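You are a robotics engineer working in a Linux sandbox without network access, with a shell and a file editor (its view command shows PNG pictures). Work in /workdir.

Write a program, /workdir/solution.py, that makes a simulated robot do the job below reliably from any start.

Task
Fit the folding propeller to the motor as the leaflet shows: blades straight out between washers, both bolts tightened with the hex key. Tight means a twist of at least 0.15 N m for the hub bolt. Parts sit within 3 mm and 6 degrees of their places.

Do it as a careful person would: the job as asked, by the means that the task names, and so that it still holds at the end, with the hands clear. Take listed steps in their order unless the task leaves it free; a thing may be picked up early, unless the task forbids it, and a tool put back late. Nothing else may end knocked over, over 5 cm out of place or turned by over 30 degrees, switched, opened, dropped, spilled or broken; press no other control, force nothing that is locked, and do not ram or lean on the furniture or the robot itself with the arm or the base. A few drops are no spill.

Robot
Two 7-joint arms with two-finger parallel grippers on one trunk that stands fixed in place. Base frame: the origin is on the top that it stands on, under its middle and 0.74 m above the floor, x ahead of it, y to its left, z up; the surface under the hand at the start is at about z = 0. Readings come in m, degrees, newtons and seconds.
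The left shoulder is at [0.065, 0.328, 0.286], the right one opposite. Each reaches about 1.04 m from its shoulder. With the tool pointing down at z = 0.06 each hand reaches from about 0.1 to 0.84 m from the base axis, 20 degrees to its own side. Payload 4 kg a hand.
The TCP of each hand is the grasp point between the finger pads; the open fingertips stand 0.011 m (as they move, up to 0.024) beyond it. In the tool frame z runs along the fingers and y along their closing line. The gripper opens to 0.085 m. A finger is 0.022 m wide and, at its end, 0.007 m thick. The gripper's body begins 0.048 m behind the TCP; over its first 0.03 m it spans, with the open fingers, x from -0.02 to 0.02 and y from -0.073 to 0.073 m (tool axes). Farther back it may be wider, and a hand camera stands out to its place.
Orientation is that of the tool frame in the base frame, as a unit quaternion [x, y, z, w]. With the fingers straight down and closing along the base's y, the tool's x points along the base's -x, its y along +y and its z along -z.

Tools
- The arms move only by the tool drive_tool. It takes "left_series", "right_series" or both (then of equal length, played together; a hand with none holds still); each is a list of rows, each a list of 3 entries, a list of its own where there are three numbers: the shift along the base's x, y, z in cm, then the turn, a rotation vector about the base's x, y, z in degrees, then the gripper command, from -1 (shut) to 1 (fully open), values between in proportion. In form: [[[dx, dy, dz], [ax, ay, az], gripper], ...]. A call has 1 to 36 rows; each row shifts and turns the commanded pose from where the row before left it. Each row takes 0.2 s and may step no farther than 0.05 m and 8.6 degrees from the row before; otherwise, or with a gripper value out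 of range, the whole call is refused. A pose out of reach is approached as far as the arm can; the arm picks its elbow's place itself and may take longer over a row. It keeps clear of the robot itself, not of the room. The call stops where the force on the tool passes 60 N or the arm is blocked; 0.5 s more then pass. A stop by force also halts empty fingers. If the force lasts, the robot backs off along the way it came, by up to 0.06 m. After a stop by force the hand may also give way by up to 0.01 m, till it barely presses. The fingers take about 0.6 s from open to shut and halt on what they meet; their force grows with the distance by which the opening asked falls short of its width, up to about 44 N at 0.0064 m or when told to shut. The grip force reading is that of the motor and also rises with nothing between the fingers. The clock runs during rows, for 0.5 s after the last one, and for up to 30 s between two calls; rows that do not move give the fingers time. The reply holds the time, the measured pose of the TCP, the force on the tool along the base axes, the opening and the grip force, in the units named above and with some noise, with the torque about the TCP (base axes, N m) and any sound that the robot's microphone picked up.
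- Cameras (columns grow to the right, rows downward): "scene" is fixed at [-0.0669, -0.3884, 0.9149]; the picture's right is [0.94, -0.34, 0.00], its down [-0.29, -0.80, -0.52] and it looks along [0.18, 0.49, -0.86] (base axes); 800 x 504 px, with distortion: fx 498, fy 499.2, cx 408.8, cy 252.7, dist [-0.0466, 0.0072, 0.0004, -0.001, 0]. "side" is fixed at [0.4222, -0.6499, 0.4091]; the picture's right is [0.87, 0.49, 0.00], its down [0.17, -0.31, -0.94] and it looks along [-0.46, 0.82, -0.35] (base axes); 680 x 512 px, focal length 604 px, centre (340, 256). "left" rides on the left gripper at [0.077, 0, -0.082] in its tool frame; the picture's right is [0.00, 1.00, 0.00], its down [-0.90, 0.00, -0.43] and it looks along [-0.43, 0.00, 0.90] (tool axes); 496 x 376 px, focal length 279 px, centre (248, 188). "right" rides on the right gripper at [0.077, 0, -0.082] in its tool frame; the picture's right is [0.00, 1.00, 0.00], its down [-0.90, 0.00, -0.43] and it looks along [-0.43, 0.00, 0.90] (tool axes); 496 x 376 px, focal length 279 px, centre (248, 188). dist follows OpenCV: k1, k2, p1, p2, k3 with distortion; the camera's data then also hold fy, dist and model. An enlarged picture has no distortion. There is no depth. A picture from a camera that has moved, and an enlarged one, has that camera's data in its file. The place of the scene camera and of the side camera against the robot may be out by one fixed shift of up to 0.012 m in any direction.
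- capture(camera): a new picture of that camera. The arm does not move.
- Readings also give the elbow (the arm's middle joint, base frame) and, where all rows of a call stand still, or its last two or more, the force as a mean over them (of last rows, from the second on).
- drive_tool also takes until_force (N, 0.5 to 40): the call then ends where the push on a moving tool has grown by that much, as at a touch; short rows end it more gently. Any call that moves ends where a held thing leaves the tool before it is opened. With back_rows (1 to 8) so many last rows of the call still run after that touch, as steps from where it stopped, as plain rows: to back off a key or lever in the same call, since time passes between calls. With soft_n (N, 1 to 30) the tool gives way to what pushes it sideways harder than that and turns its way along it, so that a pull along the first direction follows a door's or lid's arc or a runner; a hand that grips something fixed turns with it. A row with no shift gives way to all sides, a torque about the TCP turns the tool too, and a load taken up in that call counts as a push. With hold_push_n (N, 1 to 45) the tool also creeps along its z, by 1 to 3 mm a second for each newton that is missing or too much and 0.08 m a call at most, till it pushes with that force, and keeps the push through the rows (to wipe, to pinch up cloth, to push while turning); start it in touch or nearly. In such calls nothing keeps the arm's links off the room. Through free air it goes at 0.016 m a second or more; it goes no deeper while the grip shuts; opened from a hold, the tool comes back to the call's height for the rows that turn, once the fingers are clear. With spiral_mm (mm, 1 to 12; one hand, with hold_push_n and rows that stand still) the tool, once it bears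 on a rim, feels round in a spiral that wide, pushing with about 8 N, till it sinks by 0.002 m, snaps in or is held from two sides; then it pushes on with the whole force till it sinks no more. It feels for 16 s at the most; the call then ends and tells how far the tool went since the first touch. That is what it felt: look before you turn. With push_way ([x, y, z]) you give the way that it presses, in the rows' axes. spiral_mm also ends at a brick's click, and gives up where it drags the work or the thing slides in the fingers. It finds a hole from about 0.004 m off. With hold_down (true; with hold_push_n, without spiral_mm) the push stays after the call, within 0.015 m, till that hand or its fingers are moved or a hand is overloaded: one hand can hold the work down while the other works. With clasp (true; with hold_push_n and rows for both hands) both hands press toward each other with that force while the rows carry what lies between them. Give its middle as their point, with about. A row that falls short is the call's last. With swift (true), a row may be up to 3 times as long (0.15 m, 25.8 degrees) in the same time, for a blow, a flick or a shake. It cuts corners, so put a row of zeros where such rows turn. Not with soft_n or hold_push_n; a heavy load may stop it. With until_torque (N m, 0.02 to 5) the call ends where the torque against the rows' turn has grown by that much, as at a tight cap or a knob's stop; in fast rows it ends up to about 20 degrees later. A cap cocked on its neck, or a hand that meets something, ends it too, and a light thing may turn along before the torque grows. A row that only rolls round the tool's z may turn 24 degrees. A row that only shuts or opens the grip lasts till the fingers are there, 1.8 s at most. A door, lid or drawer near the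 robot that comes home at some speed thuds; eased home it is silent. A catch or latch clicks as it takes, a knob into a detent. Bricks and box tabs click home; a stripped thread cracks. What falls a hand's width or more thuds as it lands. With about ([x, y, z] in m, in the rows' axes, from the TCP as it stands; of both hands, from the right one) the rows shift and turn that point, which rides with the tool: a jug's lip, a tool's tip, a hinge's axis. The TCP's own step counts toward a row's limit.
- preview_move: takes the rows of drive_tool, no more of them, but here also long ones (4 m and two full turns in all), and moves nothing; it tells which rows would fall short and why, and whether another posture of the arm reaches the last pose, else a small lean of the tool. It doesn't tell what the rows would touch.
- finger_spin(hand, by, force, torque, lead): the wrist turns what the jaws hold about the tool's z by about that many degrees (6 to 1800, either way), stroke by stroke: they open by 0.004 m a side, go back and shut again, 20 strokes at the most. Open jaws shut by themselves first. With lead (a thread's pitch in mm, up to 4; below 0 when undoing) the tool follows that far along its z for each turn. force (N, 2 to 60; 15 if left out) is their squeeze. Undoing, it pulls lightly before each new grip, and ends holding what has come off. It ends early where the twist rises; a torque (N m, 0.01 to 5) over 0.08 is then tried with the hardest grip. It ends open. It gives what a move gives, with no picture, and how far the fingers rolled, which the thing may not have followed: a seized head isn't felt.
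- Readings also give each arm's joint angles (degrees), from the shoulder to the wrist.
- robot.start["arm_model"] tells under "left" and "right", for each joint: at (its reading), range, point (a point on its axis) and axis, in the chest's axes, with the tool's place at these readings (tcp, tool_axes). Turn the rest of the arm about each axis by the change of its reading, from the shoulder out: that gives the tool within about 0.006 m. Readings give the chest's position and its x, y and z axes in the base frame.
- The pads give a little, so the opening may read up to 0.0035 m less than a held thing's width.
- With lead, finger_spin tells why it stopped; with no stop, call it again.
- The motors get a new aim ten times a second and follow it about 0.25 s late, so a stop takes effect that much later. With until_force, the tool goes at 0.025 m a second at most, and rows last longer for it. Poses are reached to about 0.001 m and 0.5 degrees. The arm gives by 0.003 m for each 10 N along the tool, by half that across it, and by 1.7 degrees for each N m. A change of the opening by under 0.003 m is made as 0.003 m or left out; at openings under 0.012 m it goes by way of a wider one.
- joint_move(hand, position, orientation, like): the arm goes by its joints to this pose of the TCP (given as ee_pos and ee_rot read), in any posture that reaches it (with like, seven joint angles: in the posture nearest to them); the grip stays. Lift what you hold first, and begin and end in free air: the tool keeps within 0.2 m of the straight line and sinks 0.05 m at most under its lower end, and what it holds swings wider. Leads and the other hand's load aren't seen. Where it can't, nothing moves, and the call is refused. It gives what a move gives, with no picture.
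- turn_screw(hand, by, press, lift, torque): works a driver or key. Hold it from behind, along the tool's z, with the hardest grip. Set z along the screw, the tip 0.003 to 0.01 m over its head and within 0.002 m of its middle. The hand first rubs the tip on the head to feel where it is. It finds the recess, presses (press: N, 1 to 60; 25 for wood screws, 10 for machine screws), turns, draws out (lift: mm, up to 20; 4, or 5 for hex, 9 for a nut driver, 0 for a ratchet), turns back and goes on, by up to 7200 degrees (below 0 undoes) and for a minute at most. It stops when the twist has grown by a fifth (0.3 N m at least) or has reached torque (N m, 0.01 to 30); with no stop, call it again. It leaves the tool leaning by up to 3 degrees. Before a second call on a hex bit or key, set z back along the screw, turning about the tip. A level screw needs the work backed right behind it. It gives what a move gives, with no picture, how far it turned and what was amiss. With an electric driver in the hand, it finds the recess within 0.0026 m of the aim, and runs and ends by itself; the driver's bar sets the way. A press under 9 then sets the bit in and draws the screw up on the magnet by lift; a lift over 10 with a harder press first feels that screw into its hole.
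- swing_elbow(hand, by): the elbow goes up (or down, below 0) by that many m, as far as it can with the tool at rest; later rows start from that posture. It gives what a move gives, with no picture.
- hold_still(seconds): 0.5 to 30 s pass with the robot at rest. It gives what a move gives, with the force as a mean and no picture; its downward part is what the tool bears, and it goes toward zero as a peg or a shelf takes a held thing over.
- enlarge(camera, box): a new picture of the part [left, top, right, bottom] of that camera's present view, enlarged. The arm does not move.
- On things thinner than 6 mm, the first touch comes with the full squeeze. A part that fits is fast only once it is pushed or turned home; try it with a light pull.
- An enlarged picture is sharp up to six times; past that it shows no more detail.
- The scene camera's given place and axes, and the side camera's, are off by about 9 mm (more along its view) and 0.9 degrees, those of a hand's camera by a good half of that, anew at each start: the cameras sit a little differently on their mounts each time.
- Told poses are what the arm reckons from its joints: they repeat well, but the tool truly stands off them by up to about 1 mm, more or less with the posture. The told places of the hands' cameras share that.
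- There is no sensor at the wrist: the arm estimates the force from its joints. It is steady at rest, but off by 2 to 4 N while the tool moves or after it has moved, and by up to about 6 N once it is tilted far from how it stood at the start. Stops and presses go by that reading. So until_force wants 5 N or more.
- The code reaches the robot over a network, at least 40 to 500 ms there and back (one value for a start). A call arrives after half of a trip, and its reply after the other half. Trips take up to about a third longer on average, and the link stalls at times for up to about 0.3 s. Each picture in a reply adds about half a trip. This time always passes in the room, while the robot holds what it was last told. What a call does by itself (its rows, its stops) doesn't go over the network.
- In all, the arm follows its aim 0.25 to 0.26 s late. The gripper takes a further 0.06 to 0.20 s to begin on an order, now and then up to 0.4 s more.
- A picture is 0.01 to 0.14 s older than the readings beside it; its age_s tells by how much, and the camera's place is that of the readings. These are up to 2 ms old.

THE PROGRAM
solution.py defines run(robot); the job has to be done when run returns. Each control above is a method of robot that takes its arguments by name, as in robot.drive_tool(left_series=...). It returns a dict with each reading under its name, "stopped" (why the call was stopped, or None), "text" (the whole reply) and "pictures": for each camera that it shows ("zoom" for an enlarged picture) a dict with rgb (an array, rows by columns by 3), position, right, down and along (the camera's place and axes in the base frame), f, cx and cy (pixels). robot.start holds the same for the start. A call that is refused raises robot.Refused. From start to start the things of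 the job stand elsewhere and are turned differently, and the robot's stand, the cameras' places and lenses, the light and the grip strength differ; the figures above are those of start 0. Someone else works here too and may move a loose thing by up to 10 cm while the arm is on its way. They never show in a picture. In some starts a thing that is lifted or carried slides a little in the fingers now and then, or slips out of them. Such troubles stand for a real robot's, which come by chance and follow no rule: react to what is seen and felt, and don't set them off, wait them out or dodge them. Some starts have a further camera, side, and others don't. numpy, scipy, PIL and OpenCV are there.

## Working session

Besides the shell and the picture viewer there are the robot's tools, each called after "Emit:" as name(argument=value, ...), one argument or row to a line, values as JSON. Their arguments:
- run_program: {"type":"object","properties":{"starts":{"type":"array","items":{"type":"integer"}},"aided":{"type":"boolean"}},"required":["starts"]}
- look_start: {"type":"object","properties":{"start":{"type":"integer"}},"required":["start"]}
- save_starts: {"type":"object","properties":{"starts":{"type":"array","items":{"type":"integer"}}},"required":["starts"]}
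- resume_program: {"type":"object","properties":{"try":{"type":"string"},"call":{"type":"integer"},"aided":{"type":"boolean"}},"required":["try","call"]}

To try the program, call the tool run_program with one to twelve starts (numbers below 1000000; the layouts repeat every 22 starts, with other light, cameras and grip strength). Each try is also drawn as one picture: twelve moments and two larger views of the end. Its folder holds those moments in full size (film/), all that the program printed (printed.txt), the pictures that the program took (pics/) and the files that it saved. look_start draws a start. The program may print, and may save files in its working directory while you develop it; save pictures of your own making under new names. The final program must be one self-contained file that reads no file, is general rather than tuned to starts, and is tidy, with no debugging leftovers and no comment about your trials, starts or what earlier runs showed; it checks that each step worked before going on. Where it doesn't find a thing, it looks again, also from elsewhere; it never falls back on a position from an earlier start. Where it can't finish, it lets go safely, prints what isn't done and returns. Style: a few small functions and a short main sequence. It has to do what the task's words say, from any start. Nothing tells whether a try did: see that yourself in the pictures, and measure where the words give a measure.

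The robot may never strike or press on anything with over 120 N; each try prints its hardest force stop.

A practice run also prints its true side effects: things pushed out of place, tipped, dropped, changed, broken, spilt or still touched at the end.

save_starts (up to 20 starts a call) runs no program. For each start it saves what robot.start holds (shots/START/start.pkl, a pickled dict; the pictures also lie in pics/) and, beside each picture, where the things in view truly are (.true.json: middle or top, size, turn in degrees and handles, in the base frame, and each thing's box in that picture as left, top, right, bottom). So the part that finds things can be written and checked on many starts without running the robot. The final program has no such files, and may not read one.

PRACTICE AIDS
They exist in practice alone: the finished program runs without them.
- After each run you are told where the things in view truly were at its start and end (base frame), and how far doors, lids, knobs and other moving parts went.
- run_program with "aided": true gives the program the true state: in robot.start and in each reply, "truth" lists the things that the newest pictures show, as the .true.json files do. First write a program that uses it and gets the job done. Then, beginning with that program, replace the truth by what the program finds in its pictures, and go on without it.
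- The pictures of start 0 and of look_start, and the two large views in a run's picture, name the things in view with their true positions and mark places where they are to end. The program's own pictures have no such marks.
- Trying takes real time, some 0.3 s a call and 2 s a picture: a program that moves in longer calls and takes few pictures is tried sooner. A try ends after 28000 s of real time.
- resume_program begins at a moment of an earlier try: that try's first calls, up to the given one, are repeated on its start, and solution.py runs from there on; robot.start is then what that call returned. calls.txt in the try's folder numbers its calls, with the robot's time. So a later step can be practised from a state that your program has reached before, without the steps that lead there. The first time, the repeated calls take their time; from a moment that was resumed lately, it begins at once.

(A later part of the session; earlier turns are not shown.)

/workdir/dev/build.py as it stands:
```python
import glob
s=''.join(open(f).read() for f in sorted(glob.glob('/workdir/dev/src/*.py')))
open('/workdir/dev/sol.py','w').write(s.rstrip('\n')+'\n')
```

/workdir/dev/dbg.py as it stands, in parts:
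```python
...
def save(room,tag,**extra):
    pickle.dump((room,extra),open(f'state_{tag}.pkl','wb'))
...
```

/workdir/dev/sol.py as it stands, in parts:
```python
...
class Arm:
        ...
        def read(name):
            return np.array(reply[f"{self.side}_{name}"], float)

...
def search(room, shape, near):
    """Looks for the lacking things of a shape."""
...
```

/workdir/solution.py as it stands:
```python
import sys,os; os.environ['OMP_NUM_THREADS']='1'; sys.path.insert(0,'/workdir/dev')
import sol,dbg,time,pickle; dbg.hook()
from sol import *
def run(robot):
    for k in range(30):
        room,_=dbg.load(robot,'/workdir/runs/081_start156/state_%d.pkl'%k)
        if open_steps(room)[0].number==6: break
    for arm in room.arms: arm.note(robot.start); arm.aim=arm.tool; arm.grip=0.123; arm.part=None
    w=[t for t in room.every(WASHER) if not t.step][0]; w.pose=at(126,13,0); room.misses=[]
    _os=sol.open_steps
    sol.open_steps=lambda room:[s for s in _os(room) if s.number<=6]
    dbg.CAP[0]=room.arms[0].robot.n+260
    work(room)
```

```bash
cd /workdir; cat > dev/o46.py <<'E'
import glob,re,collections
for f in sorted(glob.glob('/workdir/runs/0[78]*/trace.txt')+glob.glob('/workdir/runs/06[5-9]*/trace.txt')):
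    L=open(f).read().split('\n'); d=f.split('/')[-2]
    for i,l in enumerate(L):
        m=re.search(r'pick washer [lr] m\S+ t(\S+) .*at \[(.*)\] w (\S+) (\S+)',l)
        if not m or m[4]!='37': continue
        out=[]
        for k in L[i+1:]:
            if 'STEP' in k or 'search' in k: break
            if g:=re.search(r'gap ([\d.]+)$',k): out.append('gap'+g[1])
            if g:=re.search(r'feel (\w+) short (\S+)',k): out.append('f'+g[1][0]+g[2])
            if g:=re.search(r'check_hold washer (q\S+) n\d+ (\[.*?\]) TRUE-seen (\[.*?\]).*tilt (\S+)',k): out.append('hold'+g[1]+g[2]+g[3]+g[4])
            if 'DROP' in k: out.append('forced'); break
            if 'left the tool' in k: out.append('SLIP '+re.sub(r'.*STOPPED (\w+) (stopped in row \d+)?.*',r'\1 \2',k)); break
            if '!! in pick' in k: out.append('nopick'); break
        print(d,'t'+m[1],'z'+m[2].split()[-1],*out)
E
python3 dev/o46.py | sed 's/  */ /g;s/stopped in//;s/_start/_/' | cut -c1-150
```

```text
065_13 t25 z8. fT4.9 SLIP drive_tool  row 3
065_13 t25 z8. fT5.4 gap27.5 SLIP joint_move 
066_6 t25 z0. fT4.8 SLIP drive_tool  row 3
066_6 t25 z-0. fT4.9 nopick
066_6 t25 z-0. fT4.9 gap28.1 holdq0.85[-0.5 1.1 -0. -0.3 1.2 -0. ][0.3 0.4 0.9]180.0 fF-0.6
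069_25 t25 z0. fT4.7 gap27.6 holdq0.82[ 0.8 -0.1 0. 1.2 -1.6 0. ][-0.7 -0.2 0.4]0.0 fF-0.6
069_25 t25 z0. fT4.6 gap27.9 forced
069_25 t25 z-0. fF4.5 nopick
069_25 t25 z-0. fT4.5 SLIP drive_tool  row 4
069_25 t25 z-0. fF4.4 gap29.6 holdq0.86[ 1.4 -0.6 -0. 0.9 -0.7 -0. ][-0.8 -1.1 0.1]180.0 fF-0.1
069_25 t25 z5. fT4.9 gap27.9 holdq0.78[-0.7 0.7 0. 1.8 -1.7 -0. ][ 0. -1.2 0.9]0.0 fF-0.3
069_27 t25 z-0. fT5.5 SLIP drive_tool  row 5
069_27 t0 z-0. fF4.6 SLIP drive_tool  row 5
069_27 t-0 z-0. fF4.5 gap30.1 forced
069_27 t45 z8. fT4.9 gap30.1 SLIP joint_move 
069_27 t25 z0. fF4.3 gap27.9 forced
069_27 t25 z-0. fF4.6 nopick
069_27 t25 z0. fT4.5 gap27.9 holdq0.80[-0.1 0.6 -0. -0.7 -1.8 0. ][ 0.5 -0. 0. ]0.0 fF-0.6
069_27 t25 z0. fT4.7 gap27.6 SLIP joint_move 
069_27 t25 z-0. fT4.6 gap27.9 holdq0.69[-0.3 -0.1 -0. -1.3 0.3 -0. ][-0.4 0.6 0.6]0.0 fF-0.1
069_35 t24 z1. fT4.4 gap28.1 holdq0.88[ 1.2 0.7 -0. -1.8 1.6 0. ][-0.3 0.5 -0.4]180.0 fF-0.6
069_35 t25 z0. fT5.3 gap30.0 holdq0.76[-0.1 -0.6 0. -3.4 -0.9 -0. ][-0.1 -0.3 -0.1]180.0 fF0.0
069_35 t25 z0. fT4.7 gap27.7 holdq0.69[-0.5 -0.1 0. 3.4 0.2 -0. ][0.1 0.2 0.6]180.0 fT2.4
069_38 t25 z0. fT4.7 gap27.7 forced
069_38 t45 z8. fT5.3 SLIP drive_tool  row 6
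069_38 t45 z8. fT5.1 gap28.9 holdq0.88[-0.8 0.1 -0. -0.3 -0.1 -0. ][ 0.1 0. -0.3]180.0 fF-0.8
071_46 t35 z0. fT5.0 gap28.0 holdq0.94[-0.2 0.4 0. 0.3 0.7 -0. ][-2.2 0.1 -0.3]0.0 fT3.7 holdq0.89[-0. -0. 0. 0.2 1. -0. ][-2.7 0.4 0.2]0.0 fF0.5
071_47 t45 z0. fT4.9 gap27.6 SLIP joint_move 
071_47 t25 z-0. fT4.6 SLIP drive_tool  row 3
071_47 t25 z-0. fT4.9 nopick
071_47 t25 z-0. fF5.4 SLIP drive_tool  row 3
071_47 t-0 z-0. fT4.8 gap27.6 holdq0.80[-0.1 -0.2 -0. -0.2 -0.5 -0. ][-0.2 -0.7 -0.8]180.0 fF0.1
071_57 t25 z0. fT4.5 gap27.6 holdq0.75[ 0.3 0.2 0. 1.7 -0.2 -0. ][-0.5 0. -0.3]0.0 fF-0.7
074_36 t25 z8. fT4.8 gap27.6 holdq0.88[ 0.2 -0.3 -0. -0.2 -0.9 -0. ][-0.8 -0.1 0.2]0.0 fF-0.2
074_45 t25 z-0. fT4.8 gap28.1 holdq0.79[-0.3 -0.9 -0. 2.4 -0.2 -0. ][-0.3 0.2 0.4]3.0 fF-0.9
076_100 t49 z7. nopick
076_100 t22 z9. fT3.8 nopick
076_103 t25 z-0. fT4.9 gap27.7 holdq0.74[ 0.4 0.3 -0. 0.6 1.4 0. ][ 0.2 -0.1 -0.2]1.0 fF-0.8
076_89 t25 z0. fF4.2 gap28.1 holdq0.81[ 1.9 0. -0. 0.3 1. -0. ][-0.5 -0.6 -0.6]0.0 fF-0.1
076_95 t25 z0. fT4.8 gap27.6 SLIP joint_move 
076_95 t25 z8. fT5.3 gap27.6 holdq0.83[-0.9 -0.2 -0. 2.4 0.5 -0. ][ 1.1 0.3 -0.3]0.0 fF-1.1
076_97 t25 z0. fT4.5 SLIP drive_tool  row 6
076_97 t25 z0. fT4.4 gap28.1 holdq0.79[-0.3 -0.4 0. 1.5 0.4 -0. ][-0.5 0.6 -0.2]1.0 fF-0.7
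076_97 t29 z25. nopick
076_97 t25 z5. fT4.7 SLIP drive_tool  row 3
076_97 t25 z5. fT4.8 gap28.1 SLIP joint_move 
076_99 t45 z-0. fT5.3 gap27.9 holdq0.85[-1.9 -0.9 0. -0.2 -1.8 0. ][-0.2 -0.3 -0.2]2.0 fF0.0
077_123 t25 z5. fT5.3 nopick
077_123 t25 z5. fT4.4 SLIP drive_tool  row 2
077_123 t25 z5. fT5.5 nopick
077_123 t23 z7. fT4.4 SLIP drive_tool  row 5
077_123 t25 z0. fT4.4 gap30.0 holdq0.73[ 0.1 -0.1 0. 1.4 1.1 -0. ][ 0.7 -0.1 0.4]0.0 fF0.1
077_129 t25 z8. fT5.0 SLIP drive_tool  row 3
077_129 t25 z8. fT5.3 gap28.1 SLIP drive_tool  row 4
077_129 t25 z-0. fT5.0 SLIP drive_tool  row 3
077_129 t25 z-0. fT5.0 gap30.0 fF-1.0
077_129 t25 z0. fT5.1 gap28.1 holdq0.76[ 0.9 0.9 0. -1.6 0.1 -0. ][ 0.3 -0.1 0.2]180.0 fF0.1
079_136 t25 z-0. fT4.7 SLIP drive_tool  row 3
079_136 t25 z-0. fT4.7 gap28.0 forced
079_136 t25 z-0. fT4.5 gap27.6 holdq0.82[ 0.6 0.3 -0. -0. 2.5 -0. ][0.6 0.5 0.7]0.0 fF-0.8
079_136 t25 z0. fT4.9 gap27.6 forced
079_136 t0 z0. fT5.0 gap29.6 SLIP joint_move 
079_136 t0 z-0. fF4.3 gap30.0 holdq0.85[ 0.2 1.5 -0. -0.3 -0.1 0. ][-0.1 -0.6 -0.1]0.0 fF-0.1
079_139 t25 z0. fF5.0 gap28.1 forced
079_139 t25 z0. fF4.9 gap28.9 SLIP joint_move 
079_139 t25 z-0. fT4.9 SLIP drive_tool  row 3
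079_139 t25 z-0. fT4.8 gap28.1 forced
079_139 t25 z8. fT4.9 SLIP drive_tool  row 3
079_141 t25 z0. fF4.4 gap28.7 holdq0.84[ 0.2 -0.4 0. 1.7 1. -0. ][ 0. 0.4 -0.6]180.0 fF-0.5
079_141 t25 z-0. fT4.7 gap29.9 forced
079_148 t24 z53. fT7.6 nopick
079_148 t38 z46. fT5.8 nopick
079_148 t25 z42. fT7.0 gap27.5 holdq0.86[ 2.6 -1.6 0. -2.5 1. -0. ][ 0. -0.5 1.9]179.0 fF-0.5
082_156 t35 z0. fT4.9 SLIP drive_tool  row 2
082_156 t25 z0. fT4.5 gap30.0 holdq0.68[ 0.7 0.1 0. -3.1 0.7 -0. ][-0.5 -0. -0.2]180.0 SLIP drive_tool  row 1
082_156 t-0 z0. fT4.3 SLIP drive_tool  row 6
082_156 t-0 z0. fT4.3 gap28.8 SLIP drive_tool  row 5
```

```bash
cd /workdir; python3 dev/build.py; cp dev/sol.py solution.py; wc -l solution.py; python3 -c "import ast;ast.parse(open('solution.py').read())"; python3 -m pyflakes solution.py 2>&1 | head; ls; ls tries 2>/dev/null | tail
```

```text
2121 solution.py
python3.13: No module named pyflakes
dev
pics
runs
shots
solution.py
start0
```

Emit:
run_program(
  starts=[162,163,164,165,166,167,168,169,170,171],
  aided=false,
)

```text
start 162: the program ran to its end; ended at 1346 s after 617 calls; force stops 0; side effects: none; picture: runs/083_start162/film.png
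truly, at the start (base frame, m): propeller blade middle [0.176, -0.569, 0.007], turned 177.0 degrees; nylon washer middle [0.295, 0.075, 0.016], turned 90.0 degrees; nylon washer middle [0.249, 0.075, 0.016], turned 90.0 degrees; propeller blade middle [0.226, -0.736, 0.007], turned -50.0 degrees; nylon washer middle [0.295, 0.125, 0.016], turned 90.0 degrees; nylon washer middle [0.248, 0.125, 0.016], turned 90.0 degrees; clamp plate middle [0.314, -0.44, 0.004], turned -15.0 degrees; hub bolt middle [0.205, 0.075, 0.015], turned 90.0 degrees; hub bolt middle [0.184, 0.12, 0.012], turned 23.0 degrees; t-handle hex key middle [0.145, 0.1, 0.066], turned 90.0 degrees
truly, at the end (base frame, m): propeller blade middle [0.195, -0.387, 0.061], turned -90.0 degrees; nylon washer middle [0.194, -0.223, 0.053], turned 177.0 degrees; nylon washer middle [0.194, -0.277, 0.053], turned -59.0 degrees; propeller blade middle [0.195, -0.114, 0.061], turned 90.0 degrees; nylon washer middle [0.195, -0.223, 0.065], turned -166.0 degrees; nylon washer middle [0.194, -0.277, 0.065], turned -118.0 degrees; clamp plate middle [0.194, -0.25, 0.07], turned 90.0 degrees; hub bolt middle [0.195, -0.223, 0.072], turned 101.0 degrees; hub bolt middle [0.195, -0.277, 0.072], turned 71.0 degrees
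Trying again: the bolt has moved.

start 163: the program ran to its end; ended at 1545 s after 679 calls; force stops 0; side effects: none; picture: runs/083_start163/film.png
truly, at the start (base frame, m): propeller blade middle [0.175, -0.471, 0.007], turned -169.0 degrees; nylon washer middle [0.295, 0.125, 0.016], turned 90.0 degrees; nylon washer middle [0.248, 0.125, 0.016], turned 90.0 degrees; propeller blade middle [0.183, -0.648, 0.007], turned 167.0 degrees; nylon washer middle [0.295, 0.175, 0.016], turned 90.0 degrees; nylon washer middle [0.248, 0.175, 0.016], turned 90.0 degrees; clamp plate middle [0.324, -0.004, 0.004], turned -25.0 degrees; hub bolt middle [0.205, 0.125, 0.015], turned 90.0 degrees; hub bolt middle [0.205, 0.175, 0.015], turned 90.0 degrees; t-handle hex key middle [0.145, 0.15, 0.066], turned 90.0 degrees
truly, at the end (base frame, m): propeller blade middle [0.195, -0.337, 0.061], turned -90.0 degrees; nylon washer middle [0.195, -0.172, 0.065], turned -93.0 degrees; nylon washer middle [0.195, -0.227, 0.053], turned -120.0 degrees; propeller blade middle [0.196, -0.063, 0.061], turned 90.0 degrees; nylon washer middle [0.196, -0.226, 0.065], turned 45.0 degrees; nylon washer middle [0.195, -0.173, 0.053], turned 177.0 degrees; clamp plate middle [0.195, -0.2, 0.07], turned 90.0 degrees; hub bolt middle [0.195, -0.173, 0.072], turned -123.0 degrees; hub bolt middle [0.195, -0.227, 0.072], turned -147.0 degrees
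Trying again: the washer has moved.

start 164: the program ran to its end; ended at 1127 s after 545 calls; force stops 0; side effects: none; picture: runs/083_start164/film.png
truly, at the start (base frame, m): propeller blade middle [0.146, 0.569, 0.007], turned 2.0 degrees; nylon washer middle [0.055, -0.075, 0.016], turned -90.0 degrees; nylon washer middle [0.102, -0.075, 0.016], turned -90.0 degrees; propeller blade middle [0.157, 0.712, 0.007], turned 21.0 degrees; nylon washer middle [0.055, -0.125, 0.016], turned -90.0 degrees; nylon washer middle [0.102, -0.125, 0.016], turned -90.0 degrees; clamp plate middle [0.121, -0.232, 0.004], turned 165.0 degrees; hub bolt middle [0.145, -0.075, 0.015], turned -90.0 degrees; hub bolt middle [0.145, -0.125, 0.015], turned -90.0 degrees; t-handle hex key middle [0.205, -0.1, 0.066], turned -90.0 degrees; leaflet middle [0.451, 0.159, 0.133], turned -86.0 degrees; tape measure middle [0.52, -0.27, 0.033], turned -107.0 degrees; washer carton middle [0.545, 0.755, 0.035], turned -86.0 degrees
truly, at the end (base frame, m): propeller blade middle [0.155, 0.386, 0.061], turned 90.0 degrees; nylon washer middle [0.155, 0.222, 0.053], turned -82.0 degrees; nylon washer middle [0.155, 0.277, 0.053], turned -59.0 degrees; propeller blade middle [0.155, 0.113, 0.061], turned -90.0 degrees; nylon washer middle [0.155, 0.223, 0.065], turned 103.0 degrees; nylon washer middle [0.155, 0.277, 0.065], turned 117.0 degrees; clamp plate middle [0.155, 0.25, 0.07], turned 90.0 degrees; hub bolt middle [0.155, 0.223, 0.072], turned 0.0 degrees; hub bolt middle [0.155, 0.277, 0.072], turned 16.0 degrees

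start 165: the program ran to its end; ended at 1185 s after 567 calls; force stops 0; side effects: none; picture: runs/083_start165/film.png
truly, at the start (base frame, m): propeller blade middle [0.234, 0.07, 0.007], turned 5.0 degrees; nylon washer middle [0.055, -0.575, 0.016], turned -90.0 degrees; nylon washer middle [0.102, -0.575, 0.016], turned -90.0 degrees; propeller blade middle [0.22, 0.236, 0.007], turned 48.0 degrees; nylon washer middle [0.055, -0.625, 0.016], turned -90.0 degrees; nylon washer middle [0.102, -0.625, 0.016], turned -90.0 degrees; clamp plate middle [0.051, -0.1, 0.004], turned -8.0 degrees; hub bolt middle [0.169, -0.566, 0.012], turned 40.0 degrees; hub bolt middle [0.145, -0.625, 0.015], turned -90.0 degrees; t-handle hex key middle [0.205, -0.6, 0.066], turned -90.0 degrees; leaflet middle [0.397, -0.25, 0.133], turned -90.0 degrees; washer carton middle [0.545, 0.255, 0.035], turned -86.0 degrees
truly, at the end (base frame, m): propeller blade middle [0.155, -0.387, 0.061], turned -90.0 degrees; nylon washer middle [0.155, -0.223, 0.053], turned 60.0 degrees; nylon washer middle [0.155, -0.277, 0.053], turned 44.0 degrees; propeller blade middle [0.156, -0.114, 0.061], turned 90.0 degrees; nylon washer middle [0.155, -0.223, 0.065], turned 73.0 degrees; nylon washer middle [0.155, -0.278, 0.065], turned 30.0 degrees; clamp plate middle [0.155, -0.25, 0.07], turned 90.0 degrees; hub bolt middle [0.155, -0.277, 0.072], turned -53.0 degrees; hub bolt middle [0.155, -0.223, 0.072], turned 20.0 degrees; t-handle hex key middle [0.205, -0.6, 0.066], turned -90.0 degrees

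start 166: the program ran to its end; ended at 1787 s after 935 calls; force stops 0; side effects: none; picture: runs/083_start166/film.png
truly, at the start (base frame, m): propeller blade middle [0.136, -0.569, 0.007], turned -176.0 degrees; nylon washer middle [0.245, 0.075, 0.016], turned 90.0 degrees; nylon washer middle [0.198, 0.075, 0.016], turned 90.0 degrees; propeller blade middle [0.004, -0.683, 0.007], turned -171.0 degrees; nylon washer middle [0.245, 0.125, 0.016], turned 90.0 degrees; nylon washer middle [0.198, 0.125, 0.016], turned 90.0 degrees; clamp plate middle [0.251, -0.201, 0.004], turned 96.0 degrees; hub bolt middle [0.155, 0.075, 0.015], turned 90.0 degrees; hub bolt middle [0.142, 0.123, 0.012], turned 73.0 degrees
truly, at the end (base frame, m): propeller blade middle [0.145, -0.386, 0.061], turned -90.0 degrees; nylon washer middle [0.145, -0.223, 0.053], turned -60.0 degrees; nylon washer middle [0.145, -0.277, 0.053], turned 120.0 degrees; propeller blade middle [0.145, -0.113, 0.061], turned 90.0 degrees; nylon washer middle [0.145, -0.223, 0.065], turned -118.0 degrees; nylon washer middle [0.146, -0.277, 0.065], turned 138.0 degrees; clamp plate middle [0.145, -0.25, 0.07], turned 90.0 degrees; hub bolt middle [0.145, -0.223, 0.072], turned -144.0 degrees; hub bolt middle [0.145, -0.277, 0.072], turned -19.0 degrees

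start 167: the program ran to its end; ended at 2818 s after 1145 calls; force stops 0; side effects: none; picture: runs/083_start167/film.png
truly, at the start (base frame, m): propeller blade middle [0.19, -0.524, 0.007], turned 154.0 degrees; nylon washer middle [0.245, 0.075, 0.016], turned 90.0 degrees; nylon washer middle [0.198, 0.075, 0.016], turned 90.0 degrees; propeller blade middle [0.212, -0.679, 0.007], turned -160.0 degrees; nylon washer middle [0.245, 0.125, 0.016], turned 90.0 degrees; nylon washer middle [0.198, 0.125, 0.016], turned 90.0 degrees; clamp plate middle [0.265, -0.094, 0.004], turned -36.0 degrees; hub bolt middle [0.134, 0.076, 0.012], turned 143.0 degrees; hub bolt middle [0.138, 0.115, 0.012], turned 156.0 degrees
truly, at the end (base frame, m): propeller blade middle [0.145, -0.114, 0.061], turned 90.0 degrees; nylon washer middle [0.145, -0.223, 0.053], turned -85.0 degrees; nylon washer middle [0.145, -0.277, 0.066], turned -60.0 degrees; propeller blade middle [0.144, -0.387, 0.061], turned -90.0 degrees; nylon washer middle [0.144, -0.223, 0.066], turned 45.0 degrees; nylon washer middle [0.146, -0.277, 0.053], turned 139.0 degrees; clamp plate middle [0.145, -0.25, 0.071], turned -89.0 degrees; hub bolt middle [0.07, 0.268, 0.01], turned -46.0 degrees; hub bolt middle [0.145, -0.223, 0.078], turned 106.0 degrees
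Trying again: the right arm finds no free way.
Trying again: the right arm finds no free way.
Trying again: the bolt has moved.
Stopped: it does not work to fit a bolt. Not done: fit a bolt, tighten a bolt, tighten a bolt.

start 168: the program ran to its end; ended at 1319 s after 699 calls; force stops 0; side effects: none; picture: runs/083_start168/film.png
truly, at the start (base frame, m): propeller blade middle [0.212, 0.494, 0.007], turned -172.0 degrees; nylon washer middle [0.055, -0.075, 0.016], turned -90.0 degrees; nylon washer middle [0.102, -0.075, 0.016], turned -90.0 degrees; propeller blade middle [0.123, 0.591, 0.007], turned -6.0 degrees; nylon washer middle [0.055, -0.125, 0.016], turned -90.0 degrees; nylon washer middle [0.102, -0.125, 0.016], turned -90.0 degrees; clamp plate middle [0.043, 0.181, 0.004], turned -101.0 degrees; hub bolt middle [0.145, -0.075, 0.015], turned -90.0 degrees; hub bolt middle [0.145, -0.125, 0.015], turned -90.0 degrees; leaflet middle [0.388, 0.144, 0.133], turned -89.0 degrees; t-handle hex key middle [0.205, -0.1, 0.066], turned -90.0 degrees; washer carton middle [0.545, 0.755, 0.035], turned -86.0 degrees; tape measure middle [0.52, -0.27, 0.033], turned -107.0 degrees
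truly, at the end (base frame, m): propeller blade middle [0.153, 0.387, 0.061], turned 91.0 degrees; nylon washer middle [0.155, 0.223, 0.053], turned -105.0 degrees; nylon washer middle [0.154, 0.277, 0.053], turned 153.0 degrees; propeller blade middle [0.155, 0.114, 0.061], turned -90.0 degrees; nylon washer middle [0.154, 0.223, 0.065], turned 103.0 degrees; nylon washer middle [0.155, 0.277, 0.065], turned 116.0 degrees; clamp plate middle [0.154, 0.25, 0.07], turned -90.0 degrees; hub bolt middle [0.155, 0.223, 0.072], turned -10.0 degrees; hub bolt middle [0.155, 0.277, 0.072], turned 18.0 degrees

start 169: the program ran to its end; ended at 1163 s after 603 calls; force stops 0; side effects: none; picture: runs/083_start169/film.png
truly, at the start (base frame, m): propeller blade middle [0.114, 0.56, 0.007], turned -4.0 degrees; nylon washer middle [0.055, -0.075, 0.016], turned -90.0 degrees; nylon washer middle [0.102, -0.075, 0.016], turned -86.0 degrees; propeller blade middle [0.126, 0.738, 0.007], turned 112.0 degrees; nylon washer middle [0.055, -0.125, 0.016], turned -90.0 degrees; nylon washer middle [0.102, -0.125, 0.016], turned -90.0 degrees; clamp plate middle [0.077, -0.203, 0.004], turned -171.0 degrees; hub bolt middle [0.145, -0.075, 0.015], turned -90.0 degrees; hub bolt middle [0.145, -0.125, 0.015], turned -90.0 degrees; t-handle hex key middle [0.205, -0.1, 0.066], turned -90.0 degrees; leaflet middle [0.381, 0.258, 0.133], turned -111.0 degrees; tape measure middle [0.52, -0.27, 0.033], turned -107.0 degrees
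truly, at the end (base frame, m): propeller blade middle [0.155, 0.386, 0.061], turned 90.0 degrees; nylon washer middle [0.155, 0.223, 0.053], turned -105.0 degrees; nylon washer middle [0.155, 0.277, 0.053], turned -55.0 degrees; propeller blade middle [0.154, 0.114, 0.061], turned -90.0 degrees; nylon washer middle [0.154, 0.223, 0.065], turned 101.0 degrees; nylon washer middle [0.155, 0.277, 0.065], turned 119.0 degrees; clamp plate middle [0.154, 0.25, 0.07], turned 90.0 degrees; hub bolt middle [0.155, 0.223, 0.072], turned -9.0 degrees; hub bolt middle [0.155, 0.277, 0.072], turned 15.0 degrees

start 170: the program ran to its end; ended at 1276 s after 572 calls; force stops 0; side effects: none; picture: runs/083_start170/film.png
truly, at the start (base frame, m): propeller blade middle [0.204, 0.012, 0.007], turned -158.0 degrees; nylon washer middle [0.245, 0.575, 0.016], turned 90.0 degrees; nylon washer middle [0.198, 0.575, 0.016], turned 90.0 degrees; propeller blade middle [0.085, -0.175, 0.007], turned -152.0 degrees; nylon washer middle [0.245, 0.625, 0.016], turned 90.0 degrees; nylon washer middle [0.198, 0.625, 0.016], turned 90.0 degrees; clamp plate middle [0.162, 0.514, 0.004], turned 164.0 degrees; hub bolt middle [0.155, 0.575, 0.015], turned 90.0 degrees; hub bolt middle [0.155, 0.625, 0.015], turned 90.0 degrees; t-handle hex key middle [0.095, 0.6, 0.066], turned 90.0 degrees; tape measure middle [-0.22, 0.77, 0.033], turned 73.0 degrees
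truly, at the end (base frame, m): propeller blade middle [0.145, 0.387, 0.061], turned 90.0 degrees; nylon washer middle [0.145, 0.223, 0.053], turned -58.0 degrees; nylon washer middle [0.145, 0.277, 0.053], turned 47.0 degrees; propeller blade middle [0.144, 0.113, 0.061], turned -91.0 degrees; nylon washer middle [0.145, 0.223, 0.065], turned 49.0 degrees; nylon washer middle [0.145, 0.277, 0.065], turned 60.0 degrees; clamp plate middle [0.145, 0.25, 0.07], turned 90.0 degrees; hub bolt middle [0.145, 0.223, 0.072], turned -82.0 degrees; hub bolt middle [0.145, 0.277, 0.072], turned 47.0 degrees

start 171: the program ran to its end; ended at 2801 s after 1196 calls; force stops 0; side effects: none; picture: runs/083_start171/film.png
truly, at the start (base frame, m): propeller blade middle [0.076, 0.54, 0.007], turned -19.0 degrees; nylon washer middle [0.055, -0.075, 0.016], turned -90.0 degrees; nylon washer middle [0.102, -0.075, 0.016], turned -90.0 degrees; propeller blade middle [0.119, 0.742, 0.007], turned 127.0 degrees; nylon washer middle [0.055, -0.125, 0.016], turned -90.0 degrees; nylon washer middle [0.102, -0.125, 0.016], turned -90.0 degrees; clamp plate middle [0.208, 0.027, 0.004], turned -138.0 degrees; hub bolt middle [0.145, -0.075, 0.015], turned -90.0 degrees; hub bolt middle [0.145, -0.125, 0.015], turned -90.0 degrees; washer carton middle [0.545, 0.755, 0.035], turned -86.0 degrees; t-handle hex key middle [0.205, -0.1, 0.066], turned -90.0 degrees; leaflet middle [0.374, 0.343, 0.133], turned -74.0 degrees
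truly, at the end (base frame, m): propeller blade middle [0.155, 0.386, 0.061], turned 90.0 degrees; nylon washer middle [0.155, 0.223, 0.065], turned 121.0 degrees; nylon washer middle [0.155, 0.277, 0.053], turned -60.0 degrees; propeller blade middle [0.155, 0.113, 0.061], turned -90.0 degrees; nylon washer middle [0.155, 0.277, 0.065], turned 114.0 degrees; nylon washer middle [0.154, 0.223, 0.053], turned 130.0 degrees; clamp plate middle [0.154, 0.25, 0.07], turned 90.0 degrees; hub bolt middle [0.155, 0.223, 0.072], turned -116.0 degrees; hub bolt middle [0.155, 0.277, 0.072], turned 17.0 degrees
Trying again: the washer has moved.
```

```bash
cd /workdir; cp solution.py dev/fallback2.py; rm -rf dev/src_bak13; cp -r dev/src dev/src_bak13; for s in 162 163 164 165 166 167 168 169 170 171; do echo == $s; cat runs/083_start$s/printed.txt; ls runs/083_start$s/film | tr '\n' ' '; echo; ls runs/083_start$s/pics | wc -l; done
```

```text
== 162
Trying again: the bolt has moved.
00_0s.png 01_44s.png 02_87s.png 03_158s.png 04_228s.png 05_319s.png 06_443s.png 07_608s.png 08_797s.png 09_988s.png 10_1155s.png 11_1346s.png 
248
== 163
Trying again: the washer has moved.
00_0s.png 01_42s.png 02_106s.png 03_152s.png 04_242s.png 05_348s.png 06_544s.png 07_774s.png 08_957s.png 09_1123s.png 10_1385s.png 11_1545s.png 
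224
== 164
00_0s.png 01_38s.png 02_77s.png 03_136s.png 04_190s.png 05_269s.png 06_376s.png 07_517s.png 08_674s.png 09_832s.png 10_975s.png 11_1127s.png 
142
== 165
00_0s.png 01_42s.png 02_95s.png 03_144s.png 04_206s.png 05_290s.png 06_362s.png 07_503s.png 08_690s.png 09_865s.png 10_1013s.png 11_1185s.png 
172
== 166
00_0s.png 01_56s.png 02_115s.png 03_183s.png 04_293s.png 05_451s.png 06_620s.png 07_807s.png 08_994s.png 09_1226s.png 10_1516s.png 11_1787s.png 
242
== 167
Trying again: the right arm finds no free way.
Trying again: the right arm finds no free way.
Trying again: the bolt has moved.
Stopped: it does not work to fit a bolt. Not done: fit a bolt, tighten a bolt, tighten a bolt.
00_0s.png 01_59s.png 02_153s.png 03_245s.png 04_380s.png 05_746s.png 06_923s.png 07_1263s.png 08_1554s.png 09_1915s.png 10_2616s.png 11_2818s.png 
792
== 168
00_0s.png 01_40s.png 02_96s.png 03_135s.png 04_218s.png 05_302s.png 06_476s.png 07_657s.png 08_812s.png 09_953s.png 10_1176s.png 11_1319s.png 
174
== 169
00_0s.png 01_40s.png 02_89s.png 03_146s.png 04_204s.png 05_285s.png 06_397s.png 07_549s.png 08_715s.png 09_882s.png 10_1031s.png 11_1163s.png 
136
== 170
00_0s.png 01_37s.png 02_81s.png 03_148s.png 04_210s.png 05_295s.png 06_416s.png 07_581s.png 08_760s.png 09_936s.png 10_1096s.png 11_1276s.png 
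156
== 171
Trying again: the washer has moved.
00_0s.png 01_52s.png 02_146s.png 03_234s.png 04_376s.png 05_722s.png 06_892s.png 07_1220s.png 08_1501s.png 09_1848s.png 10_2525s.png 11_2801s.png 
620
```

View /workdir/runs/083_start167/film.png

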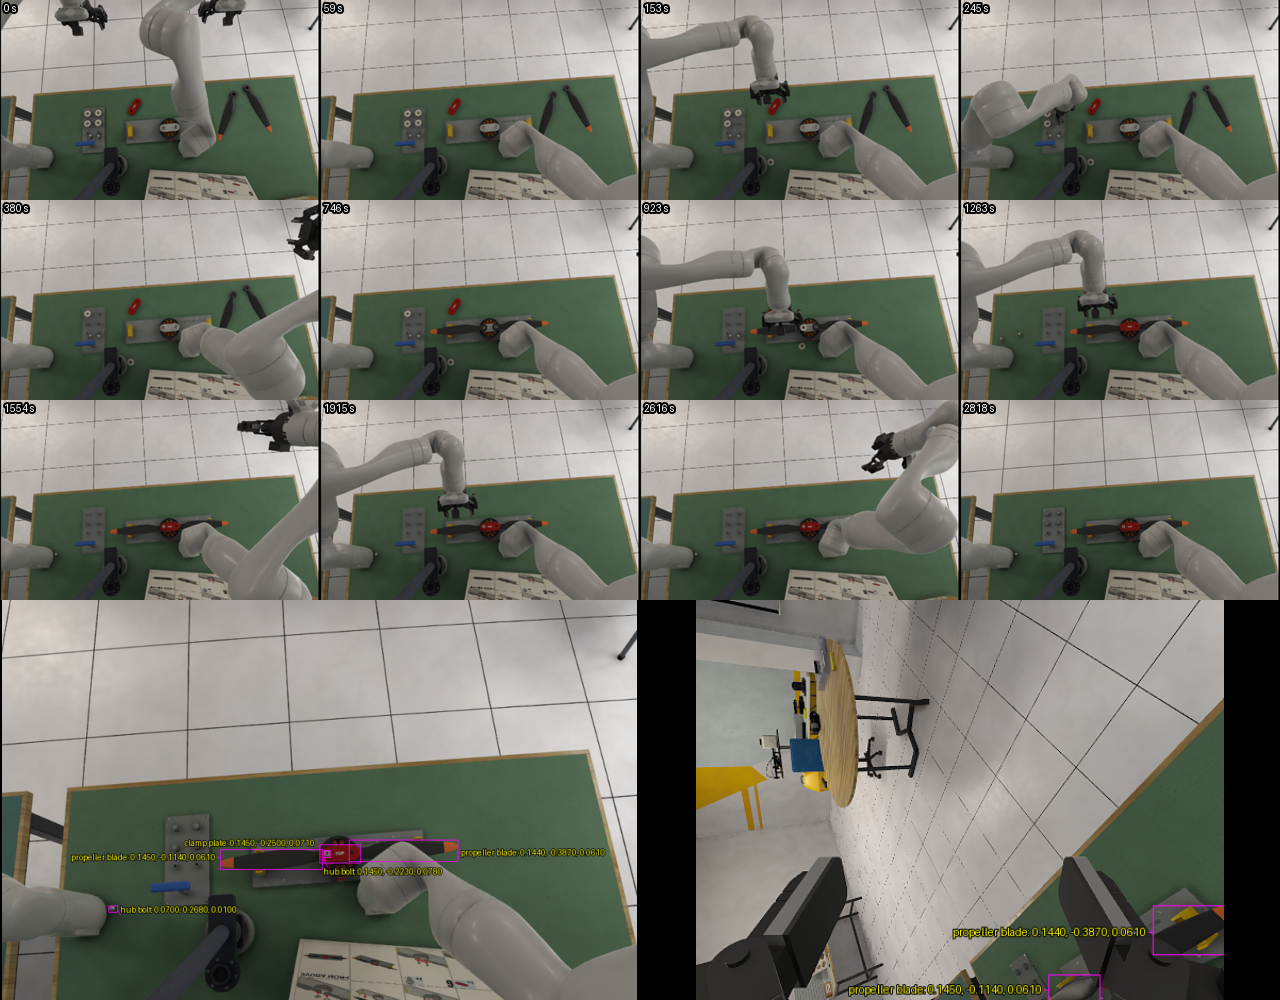

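```bash
cd /workdir; python3 - <<'E'
from PIL import Image, ImageDraw
import glob
ss=[162,163,164,165,166,168,169,170,171]
W,H=640,403
for part,grp in enumerate([ss[:5],ss[5:]]):
    im=Image.new('RGB',(2*W,H*len(grp)))
    for i,s in enumerate(grp):
        fs=sorted(glob.glob(f'runs/083_start{s}/film/*.png'))
        for j,f in enumerate([fs[0],fs[-1]]):
            a=Image.open(f).convert('RGB').resize((W,H))
            ImageDraw.Draw(a).text((5,5),f'{s} {f.split("/")[-1]}',fill=(255,255,0))
            im.paste(a,(j*W,i*H))
    im.save(f'/tmp/ends{part}.png')
E
```

```text
(no output)
```

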